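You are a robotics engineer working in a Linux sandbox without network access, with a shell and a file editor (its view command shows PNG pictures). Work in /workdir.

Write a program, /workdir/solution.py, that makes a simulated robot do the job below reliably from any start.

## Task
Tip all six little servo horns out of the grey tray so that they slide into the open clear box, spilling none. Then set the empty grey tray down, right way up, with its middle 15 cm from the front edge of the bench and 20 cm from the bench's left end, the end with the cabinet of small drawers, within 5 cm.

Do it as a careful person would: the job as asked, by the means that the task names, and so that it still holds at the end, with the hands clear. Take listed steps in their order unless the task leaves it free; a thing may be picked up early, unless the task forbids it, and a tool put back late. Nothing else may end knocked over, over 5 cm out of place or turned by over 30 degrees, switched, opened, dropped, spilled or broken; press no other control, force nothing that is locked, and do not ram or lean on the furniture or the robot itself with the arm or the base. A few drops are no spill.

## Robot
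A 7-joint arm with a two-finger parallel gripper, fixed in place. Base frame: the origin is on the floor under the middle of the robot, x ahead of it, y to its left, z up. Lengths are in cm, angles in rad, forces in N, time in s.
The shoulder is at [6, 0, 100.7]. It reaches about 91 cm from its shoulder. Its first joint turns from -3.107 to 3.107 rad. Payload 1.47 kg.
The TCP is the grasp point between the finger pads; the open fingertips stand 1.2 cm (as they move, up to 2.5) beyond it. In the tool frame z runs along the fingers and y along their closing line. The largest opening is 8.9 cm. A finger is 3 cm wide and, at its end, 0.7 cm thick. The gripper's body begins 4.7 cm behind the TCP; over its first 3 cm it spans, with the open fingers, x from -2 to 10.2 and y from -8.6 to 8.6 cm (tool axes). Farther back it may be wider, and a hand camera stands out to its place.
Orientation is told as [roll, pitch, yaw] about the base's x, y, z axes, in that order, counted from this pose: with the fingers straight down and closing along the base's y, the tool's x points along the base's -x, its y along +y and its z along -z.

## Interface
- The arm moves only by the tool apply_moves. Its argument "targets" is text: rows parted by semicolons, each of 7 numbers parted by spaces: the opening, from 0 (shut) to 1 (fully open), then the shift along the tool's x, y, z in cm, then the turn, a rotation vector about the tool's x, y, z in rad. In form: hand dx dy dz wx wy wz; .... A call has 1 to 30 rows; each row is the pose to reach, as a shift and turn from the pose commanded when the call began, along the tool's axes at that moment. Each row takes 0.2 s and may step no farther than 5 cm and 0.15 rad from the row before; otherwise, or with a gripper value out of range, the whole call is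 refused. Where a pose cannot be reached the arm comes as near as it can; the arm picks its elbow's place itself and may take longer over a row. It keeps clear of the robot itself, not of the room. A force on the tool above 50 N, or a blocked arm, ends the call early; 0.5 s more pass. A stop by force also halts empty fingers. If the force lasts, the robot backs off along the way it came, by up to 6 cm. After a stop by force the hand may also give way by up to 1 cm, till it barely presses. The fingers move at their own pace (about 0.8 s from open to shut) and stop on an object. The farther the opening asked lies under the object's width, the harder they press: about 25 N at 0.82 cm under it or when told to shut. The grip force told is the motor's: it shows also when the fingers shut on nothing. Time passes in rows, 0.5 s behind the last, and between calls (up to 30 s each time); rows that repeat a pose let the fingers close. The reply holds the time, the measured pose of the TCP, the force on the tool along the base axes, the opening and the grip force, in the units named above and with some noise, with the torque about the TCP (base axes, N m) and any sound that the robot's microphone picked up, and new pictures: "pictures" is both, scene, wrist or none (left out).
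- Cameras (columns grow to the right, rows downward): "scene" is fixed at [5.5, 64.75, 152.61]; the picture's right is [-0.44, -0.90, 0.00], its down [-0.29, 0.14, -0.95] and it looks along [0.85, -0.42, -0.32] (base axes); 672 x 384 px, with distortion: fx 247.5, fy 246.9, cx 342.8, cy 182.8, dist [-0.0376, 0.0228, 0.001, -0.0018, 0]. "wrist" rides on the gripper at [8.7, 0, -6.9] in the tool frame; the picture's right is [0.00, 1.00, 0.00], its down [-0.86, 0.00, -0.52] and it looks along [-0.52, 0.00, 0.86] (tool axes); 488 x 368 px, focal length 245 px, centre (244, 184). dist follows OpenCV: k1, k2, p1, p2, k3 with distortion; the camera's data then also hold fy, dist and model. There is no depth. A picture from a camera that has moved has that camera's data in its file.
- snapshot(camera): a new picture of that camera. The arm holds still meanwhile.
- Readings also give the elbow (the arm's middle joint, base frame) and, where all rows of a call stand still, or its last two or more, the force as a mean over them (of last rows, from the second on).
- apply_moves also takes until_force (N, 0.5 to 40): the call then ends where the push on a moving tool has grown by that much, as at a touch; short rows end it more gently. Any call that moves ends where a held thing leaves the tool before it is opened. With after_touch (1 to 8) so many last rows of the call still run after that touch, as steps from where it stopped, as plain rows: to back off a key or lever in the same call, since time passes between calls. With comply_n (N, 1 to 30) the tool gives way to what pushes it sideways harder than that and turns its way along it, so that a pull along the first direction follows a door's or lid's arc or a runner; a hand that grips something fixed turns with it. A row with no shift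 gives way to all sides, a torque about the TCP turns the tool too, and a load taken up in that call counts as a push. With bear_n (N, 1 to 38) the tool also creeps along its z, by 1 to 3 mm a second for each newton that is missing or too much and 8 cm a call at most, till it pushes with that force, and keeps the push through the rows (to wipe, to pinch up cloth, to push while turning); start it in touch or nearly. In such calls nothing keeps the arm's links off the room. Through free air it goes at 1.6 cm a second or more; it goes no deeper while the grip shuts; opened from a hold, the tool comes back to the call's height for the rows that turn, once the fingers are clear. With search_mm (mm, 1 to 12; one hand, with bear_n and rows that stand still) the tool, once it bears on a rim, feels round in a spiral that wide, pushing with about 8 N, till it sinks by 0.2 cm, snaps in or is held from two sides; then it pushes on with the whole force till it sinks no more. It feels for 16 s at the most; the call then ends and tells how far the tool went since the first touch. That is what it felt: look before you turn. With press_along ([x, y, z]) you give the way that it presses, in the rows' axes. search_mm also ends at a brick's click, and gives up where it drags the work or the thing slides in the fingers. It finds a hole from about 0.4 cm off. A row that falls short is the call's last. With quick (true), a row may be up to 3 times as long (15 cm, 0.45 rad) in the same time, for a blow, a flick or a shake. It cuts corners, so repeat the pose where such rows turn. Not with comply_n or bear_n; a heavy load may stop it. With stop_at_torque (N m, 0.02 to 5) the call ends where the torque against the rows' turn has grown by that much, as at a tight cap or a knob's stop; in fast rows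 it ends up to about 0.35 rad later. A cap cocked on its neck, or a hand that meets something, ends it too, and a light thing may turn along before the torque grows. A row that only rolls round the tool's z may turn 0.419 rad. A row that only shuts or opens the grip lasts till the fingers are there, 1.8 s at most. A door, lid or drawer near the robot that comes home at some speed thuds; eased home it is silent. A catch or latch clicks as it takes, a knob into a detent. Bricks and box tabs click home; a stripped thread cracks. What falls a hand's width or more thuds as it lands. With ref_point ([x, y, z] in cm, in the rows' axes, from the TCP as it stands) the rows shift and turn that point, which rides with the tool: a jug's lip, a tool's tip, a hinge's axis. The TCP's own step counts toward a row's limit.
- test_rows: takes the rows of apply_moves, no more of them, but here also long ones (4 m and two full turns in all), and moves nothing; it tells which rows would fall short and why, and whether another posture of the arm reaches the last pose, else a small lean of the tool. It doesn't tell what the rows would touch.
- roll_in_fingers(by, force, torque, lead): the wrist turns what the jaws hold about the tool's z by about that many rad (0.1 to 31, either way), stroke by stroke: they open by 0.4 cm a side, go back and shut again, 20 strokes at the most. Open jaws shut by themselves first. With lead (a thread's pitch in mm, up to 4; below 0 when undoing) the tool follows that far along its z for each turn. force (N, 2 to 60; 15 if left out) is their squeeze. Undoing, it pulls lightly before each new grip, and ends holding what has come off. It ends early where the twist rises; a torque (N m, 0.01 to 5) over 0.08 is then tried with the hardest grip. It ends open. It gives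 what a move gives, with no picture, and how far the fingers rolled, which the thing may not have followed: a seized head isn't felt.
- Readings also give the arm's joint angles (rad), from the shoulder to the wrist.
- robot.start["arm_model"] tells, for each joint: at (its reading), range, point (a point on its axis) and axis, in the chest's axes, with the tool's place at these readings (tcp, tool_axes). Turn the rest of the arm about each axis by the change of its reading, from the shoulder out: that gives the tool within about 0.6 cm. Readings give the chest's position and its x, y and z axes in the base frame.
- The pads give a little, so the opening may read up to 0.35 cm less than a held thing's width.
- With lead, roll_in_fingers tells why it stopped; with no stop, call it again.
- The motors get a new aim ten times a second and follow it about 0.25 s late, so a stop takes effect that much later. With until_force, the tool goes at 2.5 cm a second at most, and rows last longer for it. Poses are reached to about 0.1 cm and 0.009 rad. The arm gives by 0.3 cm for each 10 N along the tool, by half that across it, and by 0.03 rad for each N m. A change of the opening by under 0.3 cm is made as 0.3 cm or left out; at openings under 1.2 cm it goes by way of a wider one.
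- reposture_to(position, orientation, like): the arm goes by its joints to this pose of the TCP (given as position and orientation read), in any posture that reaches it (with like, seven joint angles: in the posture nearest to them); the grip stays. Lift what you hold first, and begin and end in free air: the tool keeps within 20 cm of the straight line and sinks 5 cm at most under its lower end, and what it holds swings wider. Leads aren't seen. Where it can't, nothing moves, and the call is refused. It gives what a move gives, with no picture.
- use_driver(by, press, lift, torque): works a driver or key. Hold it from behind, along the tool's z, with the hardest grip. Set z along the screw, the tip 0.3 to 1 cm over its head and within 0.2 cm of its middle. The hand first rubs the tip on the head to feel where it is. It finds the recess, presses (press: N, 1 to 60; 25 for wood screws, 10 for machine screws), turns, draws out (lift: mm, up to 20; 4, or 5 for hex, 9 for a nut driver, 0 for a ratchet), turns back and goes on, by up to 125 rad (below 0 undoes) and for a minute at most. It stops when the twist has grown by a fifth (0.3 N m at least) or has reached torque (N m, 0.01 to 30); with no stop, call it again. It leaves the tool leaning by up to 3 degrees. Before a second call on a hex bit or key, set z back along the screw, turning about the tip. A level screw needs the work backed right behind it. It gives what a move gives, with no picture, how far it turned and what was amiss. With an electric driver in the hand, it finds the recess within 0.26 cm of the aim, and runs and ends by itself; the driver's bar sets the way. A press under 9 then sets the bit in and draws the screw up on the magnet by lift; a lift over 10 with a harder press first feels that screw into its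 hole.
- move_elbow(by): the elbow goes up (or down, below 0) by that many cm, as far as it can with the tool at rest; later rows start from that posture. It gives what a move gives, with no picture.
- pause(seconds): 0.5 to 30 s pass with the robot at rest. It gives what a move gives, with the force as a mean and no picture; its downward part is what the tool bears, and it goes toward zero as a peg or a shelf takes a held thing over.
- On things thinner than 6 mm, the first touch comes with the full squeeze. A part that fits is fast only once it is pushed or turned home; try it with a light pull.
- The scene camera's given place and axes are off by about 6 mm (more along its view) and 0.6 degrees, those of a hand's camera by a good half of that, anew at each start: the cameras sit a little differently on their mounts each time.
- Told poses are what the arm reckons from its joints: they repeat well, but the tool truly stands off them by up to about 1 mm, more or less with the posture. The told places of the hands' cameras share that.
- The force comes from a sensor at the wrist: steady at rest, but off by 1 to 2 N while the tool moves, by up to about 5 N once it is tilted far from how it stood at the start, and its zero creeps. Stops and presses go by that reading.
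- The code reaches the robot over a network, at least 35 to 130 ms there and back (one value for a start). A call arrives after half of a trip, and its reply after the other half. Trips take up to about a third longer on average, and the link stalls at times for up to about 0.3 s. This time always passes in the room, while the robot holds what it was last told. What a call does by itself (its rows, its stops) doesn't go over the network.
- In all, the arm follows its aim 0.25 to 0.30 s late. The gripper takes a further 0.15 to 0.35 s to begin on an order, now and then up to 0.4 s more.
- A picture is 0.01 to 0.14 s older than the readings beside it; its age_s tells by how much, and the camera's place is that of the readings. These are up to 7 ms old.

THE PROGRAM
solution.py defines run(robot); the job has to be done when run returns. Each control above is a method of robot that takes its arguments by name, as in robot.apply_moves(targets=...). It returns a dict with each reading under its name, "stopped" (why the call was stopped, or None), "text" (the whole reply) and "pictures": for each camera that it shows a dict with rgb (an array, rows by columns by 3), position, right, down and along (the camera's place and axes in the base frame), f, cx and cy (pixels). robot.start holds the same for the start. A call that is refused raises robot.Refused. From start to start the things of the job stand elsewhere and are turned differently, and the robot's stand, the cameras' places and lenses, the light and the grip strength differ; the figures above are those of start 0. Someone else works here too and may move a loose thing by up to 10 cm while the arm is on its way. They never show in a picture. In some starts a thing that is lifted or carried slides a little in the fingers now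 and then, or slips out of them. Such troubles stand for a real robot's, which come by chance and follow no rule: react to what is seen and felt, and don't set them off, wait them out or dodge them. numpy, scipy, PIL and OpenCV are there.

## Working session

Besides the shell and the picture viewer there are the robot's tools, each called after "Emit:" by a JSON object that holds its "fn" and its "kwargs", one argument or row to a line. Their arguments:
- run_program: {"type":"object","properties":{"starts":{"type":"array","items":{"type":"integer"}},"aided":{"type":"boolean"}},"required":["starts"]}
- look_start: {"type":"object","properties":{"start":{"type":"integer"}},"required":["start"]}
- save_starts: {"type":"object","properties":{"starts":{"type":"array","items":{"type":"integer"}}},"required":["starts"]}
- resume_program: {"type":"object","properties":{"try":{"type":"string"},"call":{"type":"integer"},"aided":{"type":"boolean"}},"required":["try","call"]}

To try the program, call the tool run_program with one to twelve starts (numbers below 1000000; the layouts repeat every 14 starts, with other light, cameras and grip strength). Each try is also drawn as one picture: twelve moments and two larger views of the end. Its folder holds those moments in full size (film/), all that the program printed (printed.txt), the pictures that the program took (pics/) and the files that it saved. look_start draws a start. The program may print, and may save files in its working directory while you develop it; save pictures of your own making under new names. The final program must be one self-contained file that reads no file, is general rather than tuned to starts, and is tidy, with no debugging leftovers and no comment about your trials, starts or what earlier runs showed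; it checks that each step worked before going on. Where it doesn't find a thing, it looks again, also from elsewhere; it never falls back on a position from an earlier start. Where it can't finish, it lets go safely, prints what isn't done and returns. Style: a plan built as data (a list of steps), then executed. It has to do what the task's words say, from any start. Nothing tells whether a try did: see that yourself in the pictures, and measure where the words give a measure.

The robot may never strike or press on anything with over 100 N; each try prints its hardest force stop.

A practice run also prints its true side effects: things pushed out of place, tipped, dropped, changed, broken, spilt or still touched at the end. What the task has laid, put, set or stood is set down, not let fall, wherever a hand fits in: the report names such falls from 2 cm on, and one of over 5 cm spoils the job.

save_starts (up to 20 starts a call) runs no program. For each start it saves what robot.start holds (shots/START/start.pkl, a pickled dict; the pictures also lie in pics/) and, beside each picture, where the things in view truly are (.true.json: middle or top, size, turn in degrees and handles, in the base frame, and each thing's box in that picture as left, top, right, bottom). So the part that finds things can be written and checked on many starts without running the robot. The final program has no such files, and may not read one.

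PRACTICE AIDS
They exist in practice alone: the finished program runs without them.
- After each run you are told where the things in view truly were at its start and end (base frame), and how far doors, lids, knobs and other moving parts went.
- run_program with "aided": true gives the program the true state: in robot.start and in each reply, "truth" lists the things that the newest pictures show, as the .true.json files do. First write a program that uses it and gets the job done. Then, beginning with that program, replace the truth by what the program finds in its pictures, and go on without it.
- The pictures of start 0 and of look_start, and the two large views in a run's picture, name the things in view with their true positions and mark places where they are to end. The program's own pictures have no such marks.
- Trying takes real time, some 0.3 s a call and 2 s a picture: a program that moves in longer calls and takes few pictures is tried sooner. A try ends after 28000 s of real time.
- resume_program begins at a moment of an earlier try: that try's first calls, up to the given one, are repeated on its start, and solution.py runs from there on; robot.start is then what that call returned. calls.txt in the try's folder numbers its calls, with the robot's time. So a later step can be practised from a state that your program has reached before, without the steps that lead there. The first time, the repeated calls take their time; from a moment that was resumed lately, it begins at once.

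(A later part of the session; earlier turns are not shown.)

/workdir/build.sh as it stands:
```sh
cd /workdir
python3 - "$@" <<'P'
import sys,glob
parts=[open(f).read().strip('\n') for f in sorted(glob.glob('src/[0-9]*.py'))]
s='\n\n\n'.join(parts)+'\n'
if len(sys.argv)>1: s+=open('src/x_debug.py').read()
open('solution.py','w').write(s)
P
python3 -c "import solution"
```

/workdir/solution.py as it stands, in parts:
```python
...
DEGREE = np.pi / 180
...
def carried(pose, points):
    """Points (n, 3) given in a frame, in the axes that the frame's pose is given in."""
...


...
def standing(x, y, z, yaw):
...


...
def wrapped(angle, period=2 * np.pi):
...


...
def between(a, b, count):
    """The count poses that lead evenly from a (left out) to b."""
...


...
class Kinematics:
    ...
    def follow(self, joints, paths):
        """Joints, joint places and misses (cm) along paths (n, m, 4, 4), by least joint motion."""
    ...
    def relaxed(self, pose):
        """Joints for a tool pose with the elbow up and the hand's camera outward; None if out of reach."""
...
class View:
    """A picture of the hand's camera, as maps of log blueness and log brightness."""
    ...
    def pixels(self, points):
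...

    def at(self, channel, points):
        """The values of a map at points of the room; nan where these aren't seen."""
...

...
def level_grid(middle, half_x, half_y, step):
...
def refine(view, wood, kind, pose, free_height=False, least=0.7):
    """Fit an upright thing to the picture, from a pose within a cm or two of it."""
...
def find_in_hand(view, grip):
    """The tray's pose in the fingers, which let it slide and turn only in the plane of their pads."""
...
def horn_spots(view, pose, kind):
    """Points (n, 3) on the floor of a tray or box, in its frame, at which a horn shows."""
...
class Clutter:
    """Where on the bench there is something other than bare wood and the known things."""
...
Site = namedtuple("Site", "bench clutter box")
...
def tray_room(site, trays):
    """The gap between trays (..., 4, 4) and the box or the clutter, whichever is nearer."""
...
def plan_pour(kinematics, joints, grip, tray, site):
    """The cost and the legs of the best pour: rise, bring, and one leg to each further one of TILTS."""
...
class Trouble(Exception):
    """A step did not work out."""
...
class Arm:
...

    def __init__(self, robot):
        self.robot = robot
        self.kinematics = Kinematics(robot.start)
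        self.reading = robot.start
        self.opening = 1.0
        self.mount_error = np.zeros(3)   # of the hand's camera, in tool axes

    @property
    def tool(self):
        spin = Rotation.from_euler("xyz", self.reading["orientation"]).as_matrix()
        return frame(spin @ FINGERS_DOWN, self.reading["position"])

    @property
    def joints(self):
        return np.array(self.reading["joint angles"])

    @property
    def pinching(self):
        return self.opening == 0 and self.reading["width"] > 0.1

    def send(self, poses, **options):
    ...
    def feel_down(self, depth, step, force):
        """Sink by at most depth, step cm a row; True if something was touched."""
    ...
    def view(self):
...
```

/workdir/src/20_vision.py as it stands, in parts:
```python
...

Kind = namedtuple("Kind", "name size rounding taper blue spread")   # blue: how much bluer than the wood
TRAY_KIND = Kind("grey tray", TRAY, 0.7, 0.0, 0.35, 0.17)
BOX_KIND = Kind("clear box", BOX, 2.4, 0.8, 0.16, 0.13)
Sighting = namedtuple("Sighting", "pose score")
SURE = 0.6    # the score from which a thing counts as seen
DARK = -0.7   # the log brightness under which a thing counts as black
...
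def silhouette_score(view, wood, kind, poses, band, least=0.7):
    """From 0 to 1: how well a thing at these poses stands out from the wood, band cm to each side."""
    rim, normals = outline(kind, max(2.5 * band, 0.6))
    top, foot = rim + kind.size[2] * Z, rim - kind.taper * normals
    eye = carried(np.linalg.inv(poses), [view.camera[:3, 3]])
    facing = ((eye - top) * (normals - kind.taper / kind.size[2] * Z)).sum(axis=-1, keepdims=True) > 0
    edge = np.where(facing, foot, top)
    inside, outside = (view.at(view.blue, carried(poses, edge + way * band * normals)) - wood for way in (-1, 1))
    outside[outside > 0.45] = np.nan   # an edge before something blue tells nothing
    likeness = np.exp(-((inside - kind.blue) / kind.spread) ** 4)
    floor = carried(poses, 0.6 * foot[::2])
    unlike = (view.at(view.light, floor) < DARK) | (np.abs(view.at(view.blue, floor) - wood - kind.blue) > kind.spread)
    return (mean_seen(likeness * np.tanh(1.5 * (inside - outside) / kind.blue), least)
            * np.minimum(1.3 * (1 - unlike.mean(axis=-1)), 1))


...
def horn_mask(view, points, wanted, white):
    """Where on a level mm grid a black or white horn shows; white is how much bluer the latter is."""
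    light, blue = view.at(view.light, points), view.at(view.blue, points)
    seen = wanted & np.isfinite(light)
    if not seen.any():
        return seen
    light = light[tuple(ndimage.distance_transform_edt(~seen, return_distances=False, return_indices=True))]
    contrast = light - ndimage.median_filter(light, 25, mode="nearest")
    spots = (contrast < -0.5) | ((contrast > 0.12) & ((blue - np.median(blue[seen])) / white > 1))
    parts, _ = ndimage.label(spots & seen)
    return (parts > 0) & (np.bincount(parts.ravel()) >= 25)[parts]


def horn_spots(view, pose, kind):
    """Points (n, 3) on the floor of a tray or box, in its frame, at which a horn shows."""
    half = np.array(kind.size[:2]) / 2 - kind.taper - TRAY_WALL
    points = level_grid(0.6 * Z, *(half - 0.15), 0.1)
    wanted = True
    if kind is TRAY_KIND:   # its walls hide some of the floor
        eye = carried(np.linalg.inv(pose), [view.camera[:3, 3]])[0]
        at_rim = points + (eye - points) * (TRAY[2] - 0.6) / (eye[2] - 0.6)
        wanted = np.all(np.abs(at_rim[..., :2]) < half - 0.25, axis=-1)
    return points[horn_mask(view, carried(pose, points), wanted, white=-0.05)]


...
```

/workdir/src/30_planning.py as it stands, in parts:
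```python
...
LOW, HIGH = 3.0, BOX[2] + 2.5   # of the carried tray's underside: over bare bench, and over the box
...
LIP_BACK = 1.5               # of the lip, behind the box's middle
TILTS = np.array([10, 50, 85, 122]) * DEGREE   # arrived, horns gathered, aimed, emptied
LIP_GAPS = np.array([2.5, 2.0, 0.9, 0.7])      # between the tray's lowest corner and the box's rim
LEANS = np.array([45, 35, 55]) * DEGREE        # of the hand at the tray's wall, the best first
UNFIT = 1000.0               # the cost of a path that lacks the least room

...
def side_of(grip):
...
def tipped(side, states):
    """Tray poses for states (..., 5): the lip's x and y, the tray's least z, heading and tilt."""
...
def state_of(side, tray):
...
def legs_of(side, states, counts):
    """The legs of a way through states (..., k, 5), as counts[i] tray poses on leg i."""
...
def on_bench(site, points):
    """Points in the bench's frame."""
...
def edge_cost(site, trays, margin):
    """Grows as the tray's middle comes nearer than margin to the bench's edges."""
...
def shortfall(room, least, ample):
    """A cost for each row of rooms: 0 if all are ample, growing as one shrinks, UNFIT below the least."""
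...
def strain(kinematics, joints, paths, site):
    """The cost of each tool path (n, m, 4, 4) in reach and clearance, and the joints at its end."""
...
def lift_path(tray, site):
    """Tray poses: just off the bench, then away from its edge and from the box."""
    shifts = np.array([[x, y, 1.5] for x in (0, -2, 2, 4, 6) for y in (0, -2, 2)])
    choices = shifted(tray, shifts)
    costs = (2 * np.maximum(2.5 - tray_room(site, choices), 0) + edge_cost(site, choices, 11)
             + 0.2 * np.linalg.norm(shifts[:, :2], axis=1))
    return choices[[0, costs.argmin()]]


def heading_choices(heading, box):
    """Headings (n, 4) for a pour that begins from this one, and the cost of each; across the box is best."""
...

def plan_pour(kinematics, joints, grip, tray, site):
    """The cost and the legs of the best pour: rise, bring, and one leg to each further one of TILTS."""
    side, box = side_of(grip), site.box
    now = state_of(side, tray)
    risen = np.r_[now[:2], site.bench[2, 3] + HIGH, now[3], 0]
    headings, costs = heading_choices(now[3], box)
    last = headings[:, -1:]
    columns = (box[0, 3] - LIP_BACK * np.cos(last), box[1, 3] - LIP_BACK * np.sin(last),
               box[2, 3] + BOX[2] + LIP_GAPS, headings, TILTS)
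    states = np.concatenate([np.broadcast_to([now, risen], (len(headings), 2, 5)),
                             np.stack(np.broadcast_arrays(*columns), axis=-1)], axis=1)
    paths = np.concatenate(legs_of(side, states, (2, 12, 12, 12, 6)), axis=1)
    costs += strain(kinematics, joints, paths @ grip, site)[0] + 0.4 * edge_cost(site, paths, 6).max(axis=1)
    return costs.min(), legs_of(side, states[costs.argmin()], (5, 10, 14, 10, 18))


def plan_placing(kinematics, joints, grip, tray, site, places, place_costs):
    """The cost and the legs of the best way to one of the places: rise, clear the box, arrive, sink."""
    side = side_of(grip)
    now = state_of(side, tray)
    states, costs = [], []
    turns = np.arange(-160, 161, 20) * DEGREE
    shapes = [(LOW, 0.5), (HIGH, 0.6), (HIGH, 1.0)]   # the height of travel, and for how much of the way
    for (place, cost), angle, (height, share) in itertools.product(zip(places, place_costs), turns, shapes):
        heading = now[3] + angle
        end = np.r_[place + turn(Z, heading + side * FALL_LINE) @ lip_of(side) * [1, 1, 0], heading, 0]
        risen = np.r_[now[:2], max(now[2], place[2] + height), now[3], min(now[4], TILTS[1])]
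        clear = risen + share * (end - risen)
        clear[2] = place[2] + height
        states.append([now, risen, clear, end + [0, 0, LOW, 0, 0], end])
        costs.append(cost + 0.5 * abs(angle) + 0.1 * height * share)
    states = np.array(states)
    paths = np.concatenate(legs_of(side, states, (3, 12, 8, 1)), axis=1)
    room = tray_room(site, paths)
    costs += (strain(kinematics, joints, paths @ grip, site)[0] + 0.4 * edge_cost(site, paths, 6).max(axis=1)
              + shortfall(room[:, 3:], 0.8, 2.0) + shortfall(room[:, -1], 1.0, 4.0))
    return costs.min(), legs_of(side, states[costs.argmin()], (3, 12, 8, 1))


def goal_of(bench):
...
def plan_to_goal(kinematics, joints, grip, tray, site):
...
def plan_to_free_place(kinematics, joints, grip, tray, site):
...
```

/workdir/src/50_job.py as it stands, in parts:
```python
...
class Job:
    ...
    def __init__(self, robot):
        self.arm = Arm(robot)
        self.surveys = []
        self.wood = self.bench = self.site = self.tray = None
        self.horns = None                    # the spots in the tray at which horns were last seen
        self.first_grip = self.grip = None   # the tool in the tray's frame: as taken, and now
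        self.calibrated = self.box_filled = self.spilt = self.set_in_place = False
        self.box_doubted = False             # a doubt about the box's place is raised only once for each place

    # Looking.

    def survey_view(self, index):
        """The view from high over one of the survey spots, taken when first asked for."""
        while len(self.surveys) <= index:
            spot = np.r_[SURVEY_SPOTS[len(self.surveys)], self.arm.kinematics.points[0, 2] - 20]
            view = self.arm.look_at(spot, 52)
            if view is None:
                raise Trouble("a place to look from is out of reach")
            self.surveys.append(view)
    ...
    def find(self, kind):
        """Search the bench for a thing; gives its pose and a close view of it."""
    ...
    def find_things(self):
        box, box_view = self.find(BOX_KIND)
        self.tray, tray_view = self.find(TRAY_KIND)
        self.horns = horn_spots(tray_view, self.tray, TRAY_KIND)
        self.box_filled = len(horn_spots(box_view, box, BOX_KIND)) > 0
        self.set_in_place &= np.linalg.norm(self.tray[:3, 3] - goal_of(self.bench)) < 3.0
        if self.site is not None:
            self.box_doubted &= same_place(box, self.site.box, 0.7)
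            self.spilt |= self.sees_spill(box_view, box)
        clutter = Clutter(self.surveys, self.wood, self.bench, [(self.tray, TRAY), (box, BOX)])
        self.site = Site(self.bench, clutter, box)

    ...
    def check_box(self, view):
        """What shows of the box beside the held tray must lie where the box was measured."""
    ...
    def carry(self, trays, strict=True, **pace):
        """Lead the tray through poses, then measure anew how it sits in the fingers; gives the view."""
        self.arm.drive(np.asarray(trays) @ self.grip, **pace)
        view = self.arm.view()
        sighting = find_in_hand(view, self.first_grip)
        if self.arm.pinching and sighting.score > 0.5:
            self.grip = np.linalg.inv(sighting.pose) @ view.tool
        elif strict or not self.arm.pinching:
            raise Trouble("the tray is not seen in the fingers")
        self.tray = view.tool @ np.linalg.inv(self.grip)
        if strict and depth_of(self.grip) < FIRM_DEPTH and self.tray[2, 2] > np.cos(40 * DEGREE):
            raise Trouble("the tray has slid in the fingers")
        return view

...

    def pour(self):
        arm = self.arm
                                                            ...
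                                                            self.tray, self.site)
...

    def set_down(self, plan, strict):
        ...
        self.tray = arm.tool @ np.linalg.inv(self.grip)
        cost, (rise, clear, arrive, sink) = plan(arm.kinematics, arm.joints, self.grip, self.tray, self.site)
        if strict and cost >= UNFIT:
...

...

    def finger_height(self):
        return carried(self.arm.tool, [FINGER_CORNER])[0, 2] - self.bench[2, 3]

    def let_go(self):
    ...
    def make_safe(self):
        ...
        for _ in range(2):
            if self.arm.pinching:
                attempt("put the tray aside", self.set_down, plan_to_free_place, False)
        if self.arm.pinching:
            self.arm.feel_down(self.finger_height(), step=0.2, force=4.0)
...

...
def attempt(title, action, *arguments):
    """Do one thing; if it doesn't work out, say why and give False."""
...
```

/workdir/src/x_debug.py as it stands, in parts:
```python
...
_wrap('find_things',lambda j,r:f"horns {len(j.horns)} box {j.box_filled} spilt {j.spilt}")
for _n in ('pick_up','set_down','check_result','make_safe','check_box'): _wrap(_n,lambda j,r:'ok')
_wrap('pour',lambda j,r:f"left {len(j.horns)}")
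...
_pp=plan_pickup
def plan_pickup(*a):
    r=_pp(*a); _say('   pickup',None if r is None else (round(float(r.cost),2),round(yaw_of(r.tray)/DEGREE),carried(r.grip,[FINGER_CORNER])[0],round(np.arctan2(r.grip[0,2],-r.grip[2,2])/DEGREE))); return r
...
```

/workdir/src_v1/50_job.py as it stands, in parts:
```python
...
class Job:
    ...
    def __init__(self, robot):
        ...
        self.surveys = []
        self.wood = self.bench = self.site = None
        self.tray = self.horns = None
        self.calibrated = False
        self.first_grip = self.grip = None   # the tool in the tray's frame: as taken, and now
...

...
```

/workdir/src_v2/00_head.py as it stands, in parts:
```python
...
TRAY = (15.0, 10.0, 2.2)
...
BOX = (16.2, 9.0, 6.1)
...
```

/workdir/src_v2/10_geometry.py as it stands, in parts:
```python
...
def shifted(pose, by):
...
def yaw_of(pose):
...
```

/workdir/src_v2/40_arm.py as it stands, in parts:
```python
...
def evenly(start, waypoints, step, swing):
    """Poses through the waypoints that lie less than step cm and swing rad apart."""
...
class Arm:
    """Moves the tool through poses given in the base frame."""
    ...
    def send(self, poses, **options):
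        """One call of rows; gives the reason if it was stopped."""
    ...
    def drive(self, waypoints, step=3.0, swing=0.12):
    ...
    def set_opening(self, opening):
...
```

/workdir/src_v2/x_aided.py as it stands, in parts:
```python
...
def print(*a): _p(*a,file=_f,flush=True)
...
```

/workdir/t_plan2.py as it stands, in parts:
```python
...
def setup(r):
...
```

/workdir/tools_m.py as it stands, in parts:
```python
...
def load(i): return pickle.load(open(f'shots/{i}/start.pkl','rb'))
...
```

View /workdir/runs/013_start41/film.png

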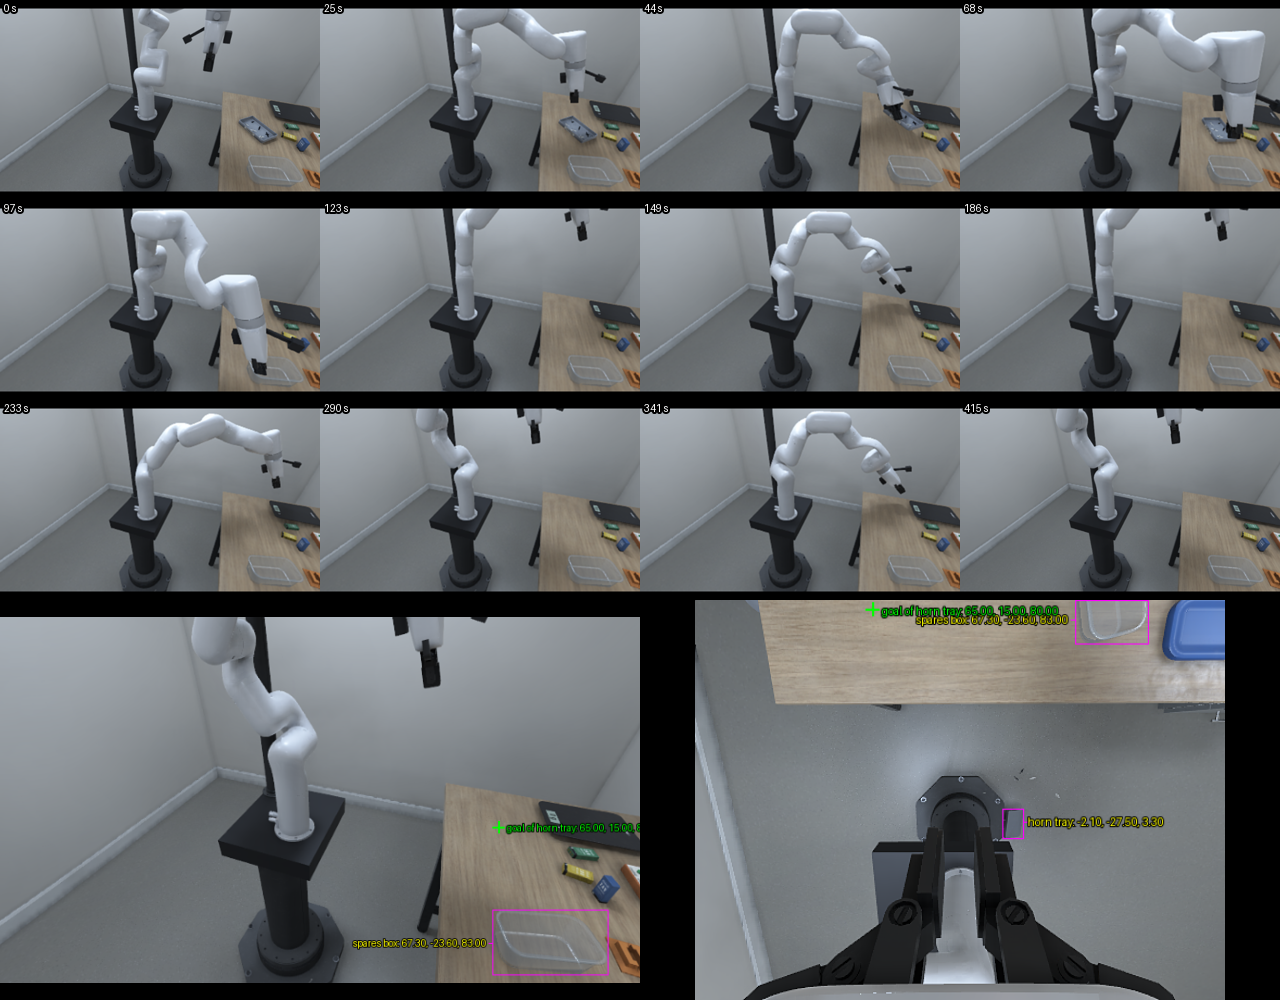

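```bash
cd /workdir; ls runs/013_start41 | head; sed -n 48,66p runs/013_start41/calls.txt | cut -c1-220; python3 - <<'P'
import pickle,numpy as np
import solution as S
np.set_printoptions(precision=2,suppress=True,linewidth=170)
L=pickle.load(open('runs/013_start41/out.pkl','rb'))
for i in (11,12,13,22,23):
    r=L[i]['reading']; print(i,{k:r[k] for k in ('time_s','width','grip_force','force','moment')})
l=L[23]; print(l['tool']); print([ (t['name'],t['centre'],t['yaw']) for t in l['truth'] if t['name'] in('horn tray','spares box')])
P
```

```text
calls.txt
film
film.png
log.txt
out.pkl
pics
printed.txt
solution.py
48 68.1 s reposture_to
49 68.2 s snapshot
50 70.8 s reposture_to
51 70.9 s snapshot
52 77.6 s reposture_to
53 77.7 s snapshot
54 79.1 s apply_moves
55 79.2 s snapshot
56 80.0 s apply_moves
57 81.8 s apply_moves
58 84.9 s apply_moves
59 85.7 s apply_moves
60 87.2 s apply_moves
61 88.6 s apply_moves
62 88.7 s snapshot
63 90.9 s apply_moves
64 91.0 s snapshot
65 95.5 s apply_moves
66 97.1 s apply_moves
11 {'time_s': 41.8, 'width': 0.28, 'grip_force': 25.1, 'force': [-1.1, 0.2, -0.8], 'moment': [-0.05, -0.1, 0.06]}
12 {'time_s': 44.0, 'width': 0.39, 'grip_force': 6.1, 'force': [-1.2, 0.4, -1.0], 'moment': [-0.07, -0.07, 0.06]}
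13 {'time_s': 48.2, 'width': 0.31, 'grip_force': 24.9, 'force': [-1.2, 0.2, -0.4], 'moment': [-0.01, -0.09, 0.09]}
22 {'time_s': 88.6, 'width': 0.28, 'grip_force': 25.0, 'force': [-1.0, -0.1, -0.6], 'moment': [0.0, -0.11, 0.08]}
23 {'time_s': 90.9, 'width': 0.28, 'grip_force': 25.1, 'force': [-1.1, 0.1, -0.7], 'moment': [-0.02, -0.12, 0.07]}
[[ 0.28 -0.94  0.2  62.62]
 [-0.77 -0.35 -0.54 -0.33]
 [ 0.57 -0.   -0.82 91.85]
 [ 0.    0.    0.    1.  ]]
[('horn tray', [67.2, 1.2, 89.5], -70.0), ('spares box', [67.3, -23.6, 83.0], 14.0)]
```

```bash
cd /workdir; cp solution.py sol_dbg.py; python3 - <<'P'
import pickle,numpy as np
import sol_dbg as S
np.set_printoptions(precision=2,suppress=True,linewidth=170)
L=pickle.load(open('runs/013_start41/out.pkl','rb'))
st=pickle.load(open('shots/13/start.pkl','rb')); K=S.Kinematics(st)
l=L[22]; v=S.View(l['pic'],l['tool'],l['mount']); s=S.find_in_hand(v,l['first_grip']); grip=np.linalg.inv(s.pose)@v.tool
cl=S.Clutter([S.View(x['pic'],x['tool'],x['mount']) for x in L[16:18]],l['wood'],l['bench'],[(s.pose,S.TRAY),(l['box'],S.BOX)])
site=S.Site(l['bench'],cl,l['box'])
c,legs=S.plan_pour(K,np.array(l['reading']['joint angles']),grip,s.pose,site)
l=L[23]; v=S.View(l['pic'],l['tool'],l['mount']); s=S.find_in_hand(v,l['first_grip']); grip=np.linalg.inv(s.pose)@v.tool
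poses=S.evenly(l['tool'],legs[1]@grip,3.0,0.12)
print(c,len(poses)); 
for p in poses[::3].tolist()+[poses[-1]]:
    t=np.array(p)@np.linalg.inv(grip); print(np.array(p)[:3,3],t[:3,3],round(np.degrees(S.yaw_of(t))),S.tray_room(site,t).round(1))
src=open('src/00_head.py').read()+open('src/10_geometry.py').read()+open('src/40_arm.py').read()
src+=f'''
POSES=np.array({poses.tolist()})
class Kinematics:
    def __init__(s,*a): pass
def run(robot):
    arm=Arm(robot); arm.opening=0
    for k,b in enumerate([POSES[:10],POSES[10:13],POSES[13:15],POSES[15:17],POSES[17:19],POSES[19:]]):
        st=arm.send(b,pictures='wrist'); r=arm.reading
        print(k,r['time_s'],r['position'],r['width'],r['grip_force'],r['force'],st,[(t['centre'],t['yaw']) for t in r.get('truth',[]) if t['name']=='horn tray'])
        if st: break
'''
open('solution.py','w').write(src)
P
```

```text
1.0327223395401597 20
[62.13 -2.03 91.96] [66.59 -0.29 88.44] -67 6.6
[60.82 -7.1  92.26] [64.88 -4.65 88.68] -58 6.4
[ 59.88 -12.17  92.55] [63.41 -9.09 88.91] -49 3.2
[ 59.21 -17.22  92.84] [ 62.12 -13.61  89.13] -40 2.7
[ 58.87 -22.18  93.13] [ 61.09 -18.15  89.36] -31 2.5
[ 58.79 -27.02  93.41] [ 60.25 -22.71  89.59] -22 2.5
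[ 58.99 -31.67  93.69] [ 59.66 -27.21  89.81] -13 2.5
[ 59.09 -33.19  93.78] [ 59.49 -28.72  89.89] -10 2.5
```

Emit:
{"fn": "resume_program", "kwargs": {
  "try": "013_start41",
  "call": 63,
  "aided": true
}}

```text
start 41: the program ran to its end; ended at 97 s after 4 calls; force stops 0; side effects: horn on the floor; horn on the floor; horn on the floor; horn on the floor; horn on the floor; horn on the floor; picture: runs/014_start41/film.png
truly, at the start (base frame, cm): horn tray middle [66.8, 1.2, 81.1], turned -50.0 degrees; spares box middle [67.3, -23.6, 83.0], turned 14.0 degrees; double servo horn middle [65.1, -0.2, 80.6], turned -5.0 degrees; cross servo horn middle [68.1, -3.7, 80.6], turned 20.0 degrees; cross servo horn middle [71.5, -0.9, 80.6], turned 95.0 degrees; workbench front strip top [62.5, -55.0, 80.0], turned -90.0 degrees
truly, at the end (base frame, cm): horn tray middle [28.8, -23.4, 46.4], turned -44.0 degrees; spares box middle [67.2, -23.6, 83.0], turned 14.0 degrees; cross servo horn middle [25.4, -22.4, 45.9], turned 83.0 degrees; workbench front strip top [62.5, -55.0, 80.0], turned -90.0 degrees; lid middle [62.0, -45.0, 80.8], turned -90.0 degrees; brass standoff middle [79.7, -26.7, 80.2], turned -50.0 degrees; servo holder middle [83.5, -19.0, 80.8], turned -90.0 degrees; battery pack middle [83.5, -5.0, 82.9], turned -80.0 degrees; battery pack middle [80.8, 0.8, 80.7], turned -104.0 degrees
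truly, parts that move: parts scale tare button slides from 0 (shut) to 2 (open) mm: -0 at the start, -0 to -0 on the way, -0 at the end; store button slides from 0 (shut) to 2 (open) mm: -0 at the start, -0 to -0 on the way, -0 at the end; charge button slides from 0 (shut) to 2 (open) mm: -0 at the start, -0 to -0 on the way, -0 at the end; tester power switch turns from 0 (shut) to 24 (open) degrees: -0 at the start, -0 to -0 on the way, -0 at the end; pulse knob turns from 0 (shut) to 270 (open) degrees: 67.5 at the start, 67.5 to 67.5 on the way, 67.5 at the end
0 93.5 [59.16, -17.22, 92.88] 0.28 25.4 [-0.9, 0.5, -1.0] None [([62.2, -13.5, 90.3], -40.0)]
1 94.7 [58.9, -22.14, 93.06] 0.28 24.6 [-0.5, 0.7, -0.8] None [([61.3, -18.0, 90.4], -31.0)]
2 95.7 [58.87, -25.36, 93.31] 0.28 25.2 [-0.8, 0.3, -0.3] None [([60.8, -21.0, 90.6], -25.0)]
3 96.9 [58.72, -28.62, 93.53] 0.0 22.5 [-0.8, 0.3, 0.1] stopped in row 2: the held thing left the tool; the commanded pose is now the measured one [([32.6, -23.5, 57.9], -36.0)]
```

```bash
cd /workdir; python3 - <<'P'
src=open('src/00_head.py').read()+open('src/10_geometry.py').read()+open('src/40_arm.py').read()
src+='''
class Kinematics:
    def __init__(s,*a): pass
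def run(robot):
    arm=Arm(robot); arm.set_opening(0.1); arm.drive([shifted(arm.tool,8*Z)])
    r=robot.pause(seconds=1.0); r=robot.snapshot(camera='wrist')
    print([(t['name'][:6],t['centre']) for t in r.get('truth',[]) if 'horn' in t['name']])
'''
open('solution.py','w').write(src)
P
```

```text
(no output)
```

Emit:
{"fn": "resume_program", "kwargs": {
  "try": "013_start41",
  "call": 63,
  "aided": true
}}

```text
start 41: the program ran to its end; ended at 95 s after 4 calls; force stops 0; side effects: none; picture: runs/015_start41/film.png
truly, at the start (base frame, cm): horn tray middle [66.8, 1.2, 81.1], turned -50.0 degrees; spares box middle [67.3, -23.6, 83.0], turned 14.0 degrees; double servo horn middle [65.1, -0.2, 80.6], turned -5.0 degrees; cross servo horn middle [68.1, -3.7, 80.6], turned 20.0 degrees; cross servo horn middle [71.5, -0.9, 80.6], turned 95.0 degrees; workbench front strip top [62.5, -55.0, 80.0], turned -90.0 degrees
truly, at the end (base frame, cm): horn tray middle [63.1, -0.7, 81.1], turned -73.0 degrees; spares box middle [67.3, -23.6, 83.0], turned 14.0 degrees; double servo horn middle [65.6, -2.6, 80.6], turned -78.0 degrees; cross servo horn middle [61.9, -6.2, 80.6], turned 48.0 degrees; double servo horn middle [66.0, 0.2, 80.6], turned 87.0 degrees; cross servo horn middle [63.8, -4.4, 80.6], turned -173.0 degrees; battery pack middle [80.8, 0.8, 80.7], turned -104.0 degrees; battery pack middle [83.5, -5.0, 82.9], turned -80.0 degrees; battery pack middle [84.4, 9.0, 80.7], turned -81.0 degrees; parts scale tare button middle [80.4, 17.0, 81.9], slid to -0.0 (shut 0.0, open 0.2); servo holder middle [83.5, -19.0, 80.8], turned -90.0 degrees; store button middle [93.4, 0.7, 82.8], slid to -0.0 (shut 0.0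, open 0.2); charge button middle [93.4, 3.9, 82.8], slid to -0.0 (shut 0.0, open 0.2); battery charger middle [97.0, 1.0, 82.5], turned -90.0 degrees; parts scale middle [89.0, 22.5, 80.9], turned -90.0 degrees; tester power switch middle [98.4, -16.1, 83.0], turned to -0.0 degrees (shut 0.0, open 24.0)
truly, parts that move: parts scale tare button slides from 0 (shut) to 2 (open) mm: -0 at the start, -0 to -0 on the way, -0 at the end; store button slides from 0 (shut) to 2 (open) mm: -0 at the start, -0 to -0 on the way, -0 at the end; charge button slides from 0 (shut) to 2 (open) mm: -0 at the start, -0 to -0 on the way, -0 at the end; tester power switch turns from 0 (shut) to 24 (open) degrees: -0 at the start, -0 to -0 on the way, -0 at the end
[('horn t', [63.1, -0.7, 81.1]), ('double', [65.6, -2.6, 80.6]), ('cross ', [61.9, -6.2, 80.6]), ('double', [66.0, 0.2, 80.6]), ('cross ', [63.8, -4.4, 80.6])]
```

```bash
cd /workdir; ls runs/015_start41/pics; cp runs/015_start41/pics/$(ls runs/015_start41/pics | grep wrist.png | tail -1) a.png
```

```text
083_wrist.json
083_wrist.png
```

View /workdir/a.png

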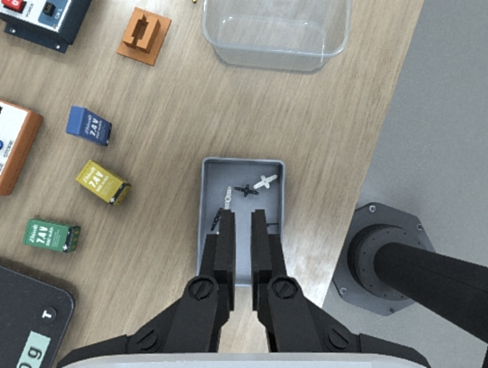

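```bash
cd /workdir; bash build.sh dbg; cat > t_boxh.py <<'E'
import sys,glob,pickle,numpy as np,cv2
import solution as S
res=[];ims=[]
for r in sorted(sum([glob.glob(a) for a in sys.argv[1:]],[])):
    L=pickle.load(open(r+'/out.pkl','rb'))
    box=L[-1]['box']
    near=[l for l in L if 'find_near' in l['tag'] and 'calibr' not in l['tag']]
    def isbox(l):
        v=S.View(l['pic'],l['tool'],l['mount']); return np.linalg.norm(v.camera[:3,3]-box[:3,3])>30.5 and np.linalg.norm(v.pixels(box[:3,3])-[244,112])<25
    B=[l for l in near if isbox(l)]
    if len(B)<2: continue
    n=[]
    for l in (B[0],B[-1]):
        v=S.View(l['pic'],l['tool'],l['mount']); P=S.horn_spots(v,box,S.BOX_KIND); n.append(len(P))
    res.append(f"{r[5:8]}_{r.split('start')[-1]}:{n[0]}/{n[1]}")
    if n[1]<100:
        im=cv2.resize(l['pic']['rgb'][20:200,150:340],None,fx=2.5,fy=2.5,interpolation=cv2.INTER_CUBIC); ims.append(im)
print(' '.join(res))
if ims: cv2.imwrite('a.png',np.hstack(ims[:4])[...,::-1])
E
python3 t_boxh.py 'runs/013_*' 'runs/010_*' 'runs/009_*' 'runs/008_*'
```

```text
008_12:0/97 008_13:0/180 008_14:0/128 008_15:0/226 008_16:0/229 008_17:0/133 008_18:0/134 008_19:0/193 008_20:0/285 008_21:0/123 008_22:0/144 008_7:0/145 009_11:0/249 009_14:0/265 009_18:0/233 009_22:0/147 009_23:0/156 009_24:0/117 009_25:0/224 009_26:0/221 009_27:0/224 009_28:0/272 009_29:0/203 009_4:0/273 010_30:0/251 010_31:0/216 010_32:0/240 010_33:0/98 010_34:0/188 010_35:0/235 013_40:0/0 013_41:0/0 013_42:0/176 013_43:0/66 013_44:0/287 013_45:0/301 013_46:0/296 013_47:0/171 013_48:0/251 013_49:0/254 013_50:0/256 013_51:0/273
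```

View /workdir/a.png

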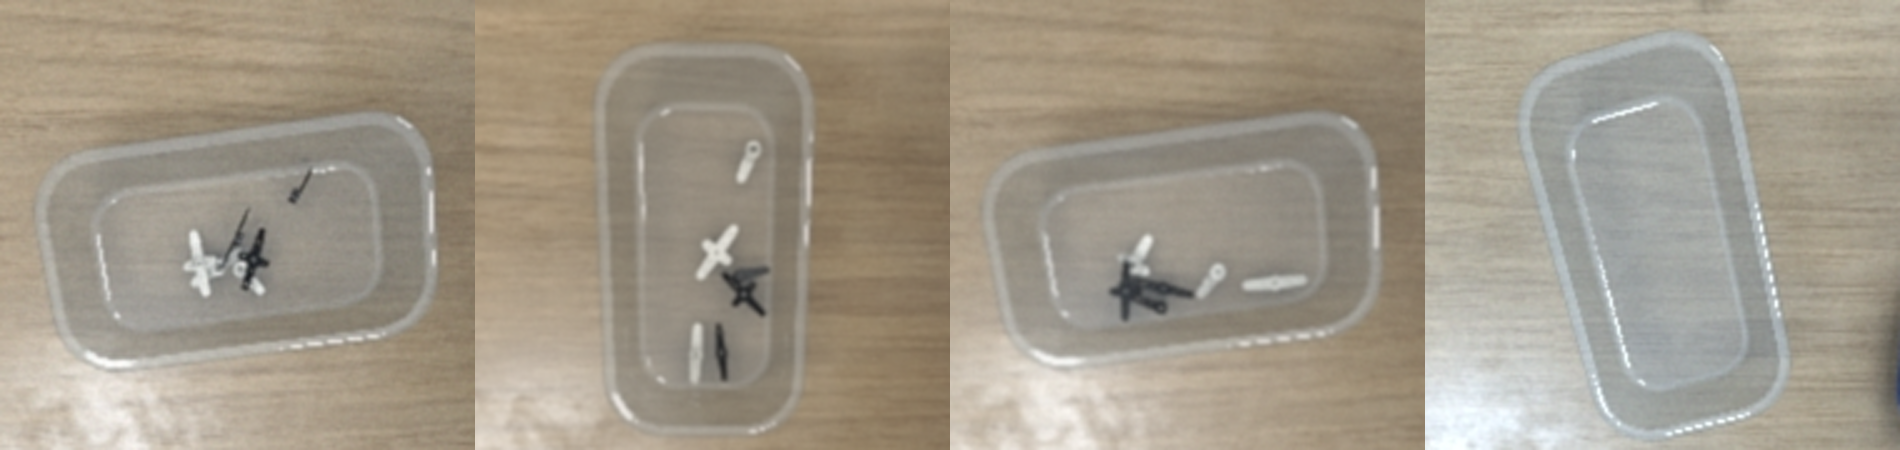

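```bash
cd /workdir; cat > t_horn5.py <<'E'
import sys,glob,pickle,numpy as np
import solution as S
from scipy import ndimage
from multiprocessing import Pool
def mk(fl,dark):
  def horn_mask(view, points, wanted, white):
    light, blue = view.at(view.light, points), view.at(view.blue, points)
    seen = wanted & np.isfinite(light)
    if not seen.any(): return seen
    light = light[tuple(ndimage.distance_transform_edt(~seen, return_distances=False, return_indices=True))]
    ground=ndimage.median_filter(light, 25, mode="nearest")
    contrast = light - ground
    spots = (light<np.maximum(ground,np.median(light[seen])-fl)-dark) | ((contrast > 0.12) & ((blue - np.median(blue[seen])) / white > 1))
    parts, _ = ndimage.label(spots & seen)
    return (parts > 0) & (np.bincount(parts.ravel()) >= 25)[parts]
  return horn_mask
V=[(9,0.5),(0.5,0.5),(0.4,0.5),(0.3,0.5),(0.3,0.6)]
def one(r):
    L=pickle.load(open(r+'/out.pkl','rb')); out=[]
    pours=[i for i,l in enumerate(L) if l['tag'].startswith('carry<pour')]
    if not pours or 'start41' in r: return []
    k=pours[-1]; box=L[-1]['box']
    for i,l in enumerate(L):
        if l['box'] is None and 'calibr' in l['tag']: continue
        v=S.View(l['pic'],l['tool'],l['mount']); 
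        if i==k: kind,pose,name=S.TRAY_KIND,S.find_in_hand(v,l['first_grip']).pose,'hand empty'
        elif l['tag'].startswith('look_at<find_near'):
            if np.linalg.norm(v.camera[:3,3]-box[:3,3])>30.5 and np.linalg.norm(v.pixels(box[:3,3])-[244,112])<25: kind,pose,name=S.BOX_KIND,box,'box '+('full' if i>k else 'empty')
            else:
                t=[t for t in l['truth'] if t['name']=='horn tray']
                if not t: continue
                s=S.refine(v,l['wood'],S.TRAY_KIND,S.standing(*t[0]['centre'][:2],box[2,3],np.radians(t[0]['yaw'])))
                kind,pose,name=S.TRAY_KIND,s.pose,'tray '+('empty' if i>k else 'full')
        else: continue
        n=[]
        for p in V:
            S.horn_mask=mk(*p); n.append(len(S.horn_spots(v,pose,kind)))
        out.append((name,r[5:],n))
    return out
if __name__=='__main__':
    R=sorted(sum([glob.glob(a) for a in sys.argv[1:]],[]))
    with Pool(2) as p: A=sum(p.map(one,R),[])
    for name in sorted({a[0] for a in A}):
        N=np.array([a[2] for a in A if a[0]==name]); print(name,len(N),'min',N.min(0),'max',N.max(0),'nonzero',(N>0).sum(0))
E
OMP_NUM_THREADS=1 python3 t_horn5.py 'runs/013_*' 'runs/010_*' 'runs/009_*' 'runs/008_*'
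```

```text
box empty 35 min [0 0 0 0 0] max [0 0 0 0 0] nonzero [0 0 0 0 0]
box full 40 min [0 0 0 0 0] max [301 301 301 301 224] nonzero [37 37 37 37 35]
hand empty 29 min [0 0 0 0 0] max [ 37  37  37 100  37] nonzero [1 1 1 4 1]
tray empty 39 min [ 0  0  0 36  0] max [  0 153 235 351 235] nonzero [ 0 35 38 39 38]
tray full 35 min [510 660 660 687 610] max [ 816  878 1018 1257  971] nonzero [35 35 35 35 35]
```

```bash
cd /workdir; python3 - <<'P'
import pickle,numpy as np,cv2
import solution as S
from scipy import ndimage
L=pickle.load(open('runs/013_start40/out.pkl','rb')); l=L[-2]; box=L[-1]['box']; print(l['tag'])
v=S.View(l['pic'],l['tool'],l['mount'])
pts=S.carried(box,S.level_grid(0.6*S.Z,6.75,3.15,0.1))
light,blue=v.at(v.light,pts),v.at(v.blue,pts); g=ndimage.median_filter(light,25,mode='nearest')
print(light.min(),np.median(light),light.max(),(light-g).min(),((light-g)<-0.5).sum(),((light-g)<-0.4).sum(),((light-g)>0.2).sum(), (blue-np.median(blue))[(light-g)>0.2].mean())
for r in ('013_start43','010_start33','008_start12','013_start45'):
    L=pickle.load(open(f'runs/{r}/out.pkl','rb')); box=L[-1]['box']
    for l in (L[7],L[-2]):
        v=S.View(l['pic'],l['tool'],l['mount']); pts=S.carried(box,S.level_grid(0.6*S.Z,6.75,3.15,0.1))
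        light,blue=v.at(v.light,pts),v.at(v.blue,pts); g=ndimage.median_filter(light,25,mode='nearest'); c=light-g
        print(r,c.min().round(2),c.max().round(2),(c<-0.3).sum(),(c<-0.2).sum(),(c>0.2).sum())
P
```

```text
look_at<find_near<find<find_things
-0.71007013 0.13267042 0.5260124 -0.561141 21 132 304 0.07995499
013_start43 -0.1 0.17 0 0 0
013_start43 -0.88 0.53 141 222 347
010_start33 -0.07 0.16 0 0 0
010_start33 -0.68 0.41 343 491 356
008_start12 -0.08 0.18 0 0 0
008_start12 -0.81 0.35 197 303 188
013_start45 -0.09 0.2 0 0 0
013_start45 -1.16 0.52 451 549 428
```

```bash
cd /workdir; python3 - <<'P'
p='src/20_vision.py'; s=open(p).read()
def rep(a,b):
    global s
    assert s.count(a)==1,a
    s=s.replace(a,b)
rep('''Kind = namedtuple("Kind", "name size rounding taper blue spread")   # blue: how much bluer than the wood
TRAY_KIND = Kind("grey tray", TRAY, 0.7, 0.0, 0.35, 0.17)
BOX_KIND = Kind("clear box", BOX, 2.4, 0.8, 0.16, 0.13)
''','''# blue and spread: how much bluer a thing is than the wood; white: how much bluer a white horn is than its floor
Kind = namedtuple("Kind", "name size rounding taper blue spread white")
TRAY_KIND = Kind("grey tray", TRAY, 0.7, 0.0, 0.35, 0.17, -0.05)
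BOX_KIND = Kind("clear box", BOX, 2.4, 0.8, 0.16, 0.13, 0.06)
''')
rep("wanted, white=-0.05)]","wanted, kind.white)]")
rep('''"""Where on a level mm grid a black or white horn shows; white is how much bluer the latter is."""''','''"""Where on a level mm grid a black horn shows, or a white one that is so much bluer than the ground."""''')
rep('''    unlike = (view.at(view.light, floor) < DARK) | (np.abs(view.at(view.blue, floor) - wood - kind.blue) > kind.spread)
''','''    unlike = ((view.at(view.light, floor) < DARK)
              | (np.abs(view.at(view.blue, floor) - wood - kind.blue) > kind.spread))
''')
open(p,'w').write(s)
P
bash build.sh dbg; python3 t_boxh.py 'runs/013_*' 'runs/012_*' 'runs/010_*' 'runs/009_*' 'runs/008_*'
```

```text
008_12:0/409 008_13:0/623 008_14:0/603 008_15:0/252 008_16:0/621 008_17:0/416 008_18:0/437 008_19:0/598 008_20:0/493 008_21:0/507 008_22:0/470 008_7:0/479 009_11:0/456 009_14:0/664 009_18:0/713 009_22:0/504 009_23:0/511 009_24:0/625 009_25:0/729 009_26:0/657 009_27:0/563 009_28:0/714 009_29:0/534 009_4:0/742 010_30:0/701 010_31:0/565 010_32:0/643 010_33:0/546 010_34:0/636 010_35:0/684 012_37:0/0 012_39:0/0 013_40:0/418 013_41:0/0 013_42:0/628 013_43:0/544 013_44:0/666 013_45:0/821 013_46:0/700 013_47:0/556 013_48:0/657 013_49:0/723 013_50:0/659 013_51:0/674
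```

```bash
cd /workdir; python3 - <<'P'
def rep(a,b):
    global s
    assert s.count(a)==1,a
    s=s.replace(a,b)
p='src/30_planning.py'; s=open(p).read()
a=s.index('def plan_pour'); b=s.index('def plan_placing')
s=s[:a]+'''def last_free(site, side, start, ends):
    """The states (n, 5) up to which a low, level tray has room on its straight ways to the ends."""
    ways = start + np.linspace(0, 1, 16)[:, None] * (ends[:, None] - start)
    ways[..., 2], ways[..., 4] = site.bench[2, 3] + LOW, 0
    free = np.cumprod(tray_room(site, tipped(side, ways[:, 1:])) > 1.8, axis=1)
    return ways[np.arange(len(ways)), free.sum(axis=1)]


def plan_pour(kinematics, joints, grip, tray, site):
    """The cost and the legs of the best pour: bring, rise, and one leg to each of TILTS.

    The full tray is kept low over the bare bench for as long as it can be, where a slip does no harm.
    """
    side, box = side_of(grip), site.box
    now = state_of(side, tray)
    headings, costs = heading_choices(now[3], box)
    last = headings[:, -1:]
    columns = (box[0, 3] - LIP_BACK * np.cos(last), box[1, 3] - LIP_BACK * np.sin(last),
               box[2, 3] + BOX[2] + LIP_GAPS, headings, TILTS)
    pours = np.stack(np.broadcast_arrays(*columns), axis=-1)
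    beside = last_free(site, side, now, pours[:, 0])
    approaches = np.stack(np.broadcast_arrays(now, beside, beside + [0, 0, HIGH - LOW, 0, 0]), axis=1)
    states = np.concatenate([approaches, pours], axis=1)
    legs = legs_of(side, states, (8, 2, 6, 12, 12, 6))
    paths = np.concatenate(legs, axis=1)
    high_way = np.linalg.norm(legs[2][:, -1, :2, 3] - legs[1][:, -1, :2, 3], axis=1)
    costs += (strain(kinematics, joints, paths @ grip, site)[0] + 0.15 * high_way
              + 0.4 * edge_cost(site, paths, EDGE_MARGIN).max(axis=1))
    return costs.min(), legs_of(side, states[costs.argmin()], (10, 2, 4, 14, 10, 18))


'''+s[b:]
rep('''UNFIT = 1000.0 ''','''EDGE_MARGIN = 10.0           # between the carried tray's middle and the bench's edges, where it can be had
UNFIT = 1000.0 ''')
rep("edge_cost(site, choices, 11)","edge_cost(site, choices, EDGE_MARGIN)")
rep('''"""The cost and the legs of the best way to one of the places: rise, clear the box, arrive, sink."""''','''"""The cost and the legs of the best way to over one of the places: rise, clear the box, arrive."""''')
rep('''    costs += (strain(kinematics, joints, paths @ grip, site)[0] + 0.4 * edge_cost(site, paths, 6).max(axis=1)
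              + shortfall(room[:, 3:], 0.8, 2.0) + shortfall(room[:, -1], 1.0, 4.0))
    return costs.min(), legs_of(side, states[costs.argmin()], (3, 12, 8, 1))
''','''    costs += (strain(kinematics, joints, paths @ grip, site)[0]
              + 0.4 * edge_cost(site, paths, EDGE_MARGIN).max(axis=1)
              + shortfall(room[:, 3:], 0.8, 2.0) + shortfall(room[:, -1], 1.0, 4.0))
    return costs.min(), legs_of(side, states[costs.argmin()], (3, 12, 8))
''')
rep('''def plan_pickup(''','''def free_below(kinematics, joints, grip, tray, site):
    """Whether the tray can be stood on the bench right where it is."""
    below = standing(*tray[:2, 3], site.bench[2, 3], yaw_of(tray))
    return (tray[2, 2] > np.cos(15 * DEGREE) and tray_room(site, below) > 0.8 and not edge_cost(site, below, 6)
            and strain(kinematics, joints, (between(tray, below, 4) @ grip)[None], site)[0][0] < UNFIT)


def plan_pickup(''')
open(p,'w').write(s)

p='src/50_job.py'; s=open(p).read()
a=s.index('    def pour(self)'); b=s.index('    def finger_height')
s=s[:a]+'''    def situation(self):
        """What the planners need to know while the tray is held."""
        return self.arm.kinematics, self.arm.joints, self.grip, self.arm.tool @ np.linalg.inv(self.grip), self.site

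    def pour(self):
        cost, (bring, rise, reach, gather, aim, empty) = plan_pour(*self.situation())
        if cost >= UNFIT:
            raise Trouble("no pour is within reach with this grip")
        self.carry(bring)
        self.carry(rise)
        self.check_box(self.carry(reach))
        for leg in (*np.split(gather, 2), *np.split(aim, 2), empty):
            self.carry(leg)
        view = self.carry(np.concatenate([empty[-2::-2], aim[::-2], gather[-1:]]), swing=0.14)
        self.horns = horn_spots(view, self.tray, TRAY_KIND)
        if len(self.horns):
            raise Trouble("horns are left in the tray")

    def put_in_place(self):
        cost, (rise, clear, arrive) = plan_to_goal(*self.situation())
        if cost >= UNFIT:
            raise Trouble("the tray's place is out of reach with this grip")
        self.carry(np.concatenate([rise, clear]))
        self.carry(arrive, strict=False)
        self.set_down()
        self.set_in_place = True

    def put_aside(self):
        if not free_below(*self.situation()):
            _, (rise, clear, arrive) = plan_to_free_place(*self.situation())
            self.carry(np.concatenate([rise, clear]), strict=False)
            self.carry(arrive, strict=False)
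        self.set_down()

    def set_down(self):
        """Lower the tray till the bench takes it, and let go."""
        arm, top = self.arm, self.bench[2, 3]
        x, y, z = self.tray[:3, 3]
        self.carry([standing(x, y, min(z, top + 1.3), yaw_of(self.tray))], strict=False)
        if not arm.feel_down(self.finger_height(), step=0.1, force=3.0):
            raise Trouble("the tray did not touch the bench")
        if self.tray[2, 3] > top + 0.9:
            raise Trouble("the tray met something above the bench")
        self.let_go()

'''+s[b:]
rep('''            if self.arm.pinching:
                attempt("put the tray aside", self.set_down, plan_to_free_place, False)
''','''            if self.arm.pinching and attempt("put the tray aside", self.put_aside):
                return
''')
# the tray's pose follows the hand while it is held
rep('''        self.wood = self.bench = self.site = self.tray = None
''','''        self.wood = self.bench = self.site = None
        self.resting = None                  # the pose in which the tray was last seen to stand
''')
rep('''    # Looking.
''','''    @property
    def tray(self):
        return self.resting if self.grip is None else self.arm.tool @ np.linalg.inv(self.grip)

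    # Looking.
''')
rep("        self.tray, tray_view = self.find(TRAY_KIND)","        self.resting, tray_view = self.find(TRAY_KIND)")
rep("        self.tray = view.tool @ np.linalg.inv(self.grip)\n","")
rep("self.grip, self.arm.tool @ np.linalg.inv(self.grip), self.site","self.grip, self.tray, self.site")
rep('''        """Lead the tray through poses, then measure anew how it sits in the fingers; gives the view."""
''','''        """Lead the tray through poses, then measure anew how it sits in the fingers; gives the view.

        Unless strict, only the loss of the tray is a trouble.
        """
''')
open(p,'w').write(s)
p='src/x_debug.py'; s=open(p).read()
rep("('pick_up','set_down',","('pick_up','set_down','put_in_place','put_aside',")
open(p,'w').write(s)
P
bash build.sh dbg; cat > t_diag.py <<'E'
import sys,numpy as np,time
import solution as S
from t_plan2 import setup,R
from multiprocessing import Pool
np.set_printoptions(precision=1,suppress=True,linewidth=190)
S._say=lambda *a:None
def desc(K,p,site):
    q=K.relaxed(S.shifted(p.tray@p.grip,S.HOVER*S.Z)); lift=S.lift_path(p.tray,site)
    q=K.follow(q,(np.concatenate([p.tray[None],lift])@p.grip)[None])[0][0,-1]
    c,legs=S.plan_pour(K,q,p.grip,lift[-1],site); side=S.side_of(p.grip)
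    h=S.state_of(side,legs[-1][-1])[3]; f=S.state_of(side,legs[2][-1])[3]
    P=np.concatenate(legs); st=S.strain(K,q,(P@p.grip)[None],site)[0][0]
    q=K.follow(q,(np.concatenate(legs[:4])@p.grip)[None])[0][0,-1]
    c2,l2=S.plan_to_goal(K,q,p.grip,legs[3][-1],site)
    d=lambda a,b:np.linalg.norm(a[:2,3]-b[:2,3])
    return f"strain {st:4.1f} skew {np.degrees(S.wrapped(h-S.yaw_of(site.box)-np.pi/2,np.pi)):3.0f} head {np.degrees(f):4.0f}>{np.degrees(h):4.0f} low {d(lift[-1],legs[0][-1]):4.1f} high {d(legs[1][-1],legs[2][-1]):4.1f} edge {S.on_bench(site,P[:,:3,3])[:,0].min():4.1f} place {c2:.1f} lean {np.degrees(np.arctan2(p.grip[0,2],-p.grip[2,2])):.0f}"
def one(r):
    K,tray,site=setup(r); t=time.process_time()
    p=S.plan_pickup(K,tray,np.zeros((0,3)),site,S.plan_pour); t=time.process_time()-t
    return f"{int(r.split('start')[1])%14:2d} {t:.1f}s "+('None' if p is None else f"{p.cost:4.1f} "+desc(K,p,site))
if __name__=='__main__':
    with Pool(2) as p: print('\n'.join(p.map(one,R)))
E
time OMP_NUM_THREADS=1 timeout 570 python3 t_diag.py
```

```text
 0 3.8s  6.6 strain  0.4 skew   0 head  -33> 118 low  8.4 high  9.1 edge  6.0 place 1.1 lean 35
 1 1.3s  3.6 strain  0.0 skew   0 head  -90> -82 low  3.1 high  5.7 edge  6.6 place 2.9 lean 45
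 2 2.3s  3.2 strain  0.0 skew   0 head  -88>-151 low  1.1 high  8.1 edge 11.7 place 2.1 lean 45
 3 3.3s  4.8 strain  0.0 skew  -0 head  -54> 109 low  4.1 high  8.4 edge  8.7 place 1.8 lean 45
 4 2.6s  5.9 strain  0.0 skew  15 head  -98> 178 low  1.8 high 11.8 edge 13.3 place 1.8 lean 45
 5 1.2s  8.1 strain  3.7 skew -15 head  -39>-105 low  4.1 high  5.9 edge  8.6 place 1.6 lean 45
 6 3.7s  3.1 strain  0.0 skew   0 head -115>-150 low  3.8 high 10.5 edge 10.4 place 2.0 lean 45
 7 3.3s  6.3 strain  0.0 skew  15 head -121> 161 low  2.4 high 11.4 edge  7.5 place 2.1 lean 45
 8 2.2s  7.3 strain  0.0 skew  15 head -125>-165 low  6.7 high  7.9 edge  2.7 place 2.3 lean 45
 9 2.2s  4.6 strain  0.0 skew  15 head  -84>-156 low  5.3 high  7.9 edge 13.0 place 1.6 lean 35
10 1.9s  7.8 strain  2.4 skew  15 head  -78>-170 low  1.6 high 10.2 edge 15.6 place 4.0 lean 35
11 2.2s  8.2 strain  0.5 skew   0 head  -51>  81 low 12.3 high 10.9 edge  1.7 place 1.1 lean 35
12 2.8s  4.2 strain  0.0 skew   0 head  -69>-173 low  0.8 high 10.7 edge  9.8 place 2.1 lean 45
13 2.5s  4.9 strain  0.0 skew   0 head  -50> 105 low 10.9 high  9.5 edge  8.8 place 1.6 lean 45
real	0m23.561s
user	0m40.825s
sys	0m2.546s
```

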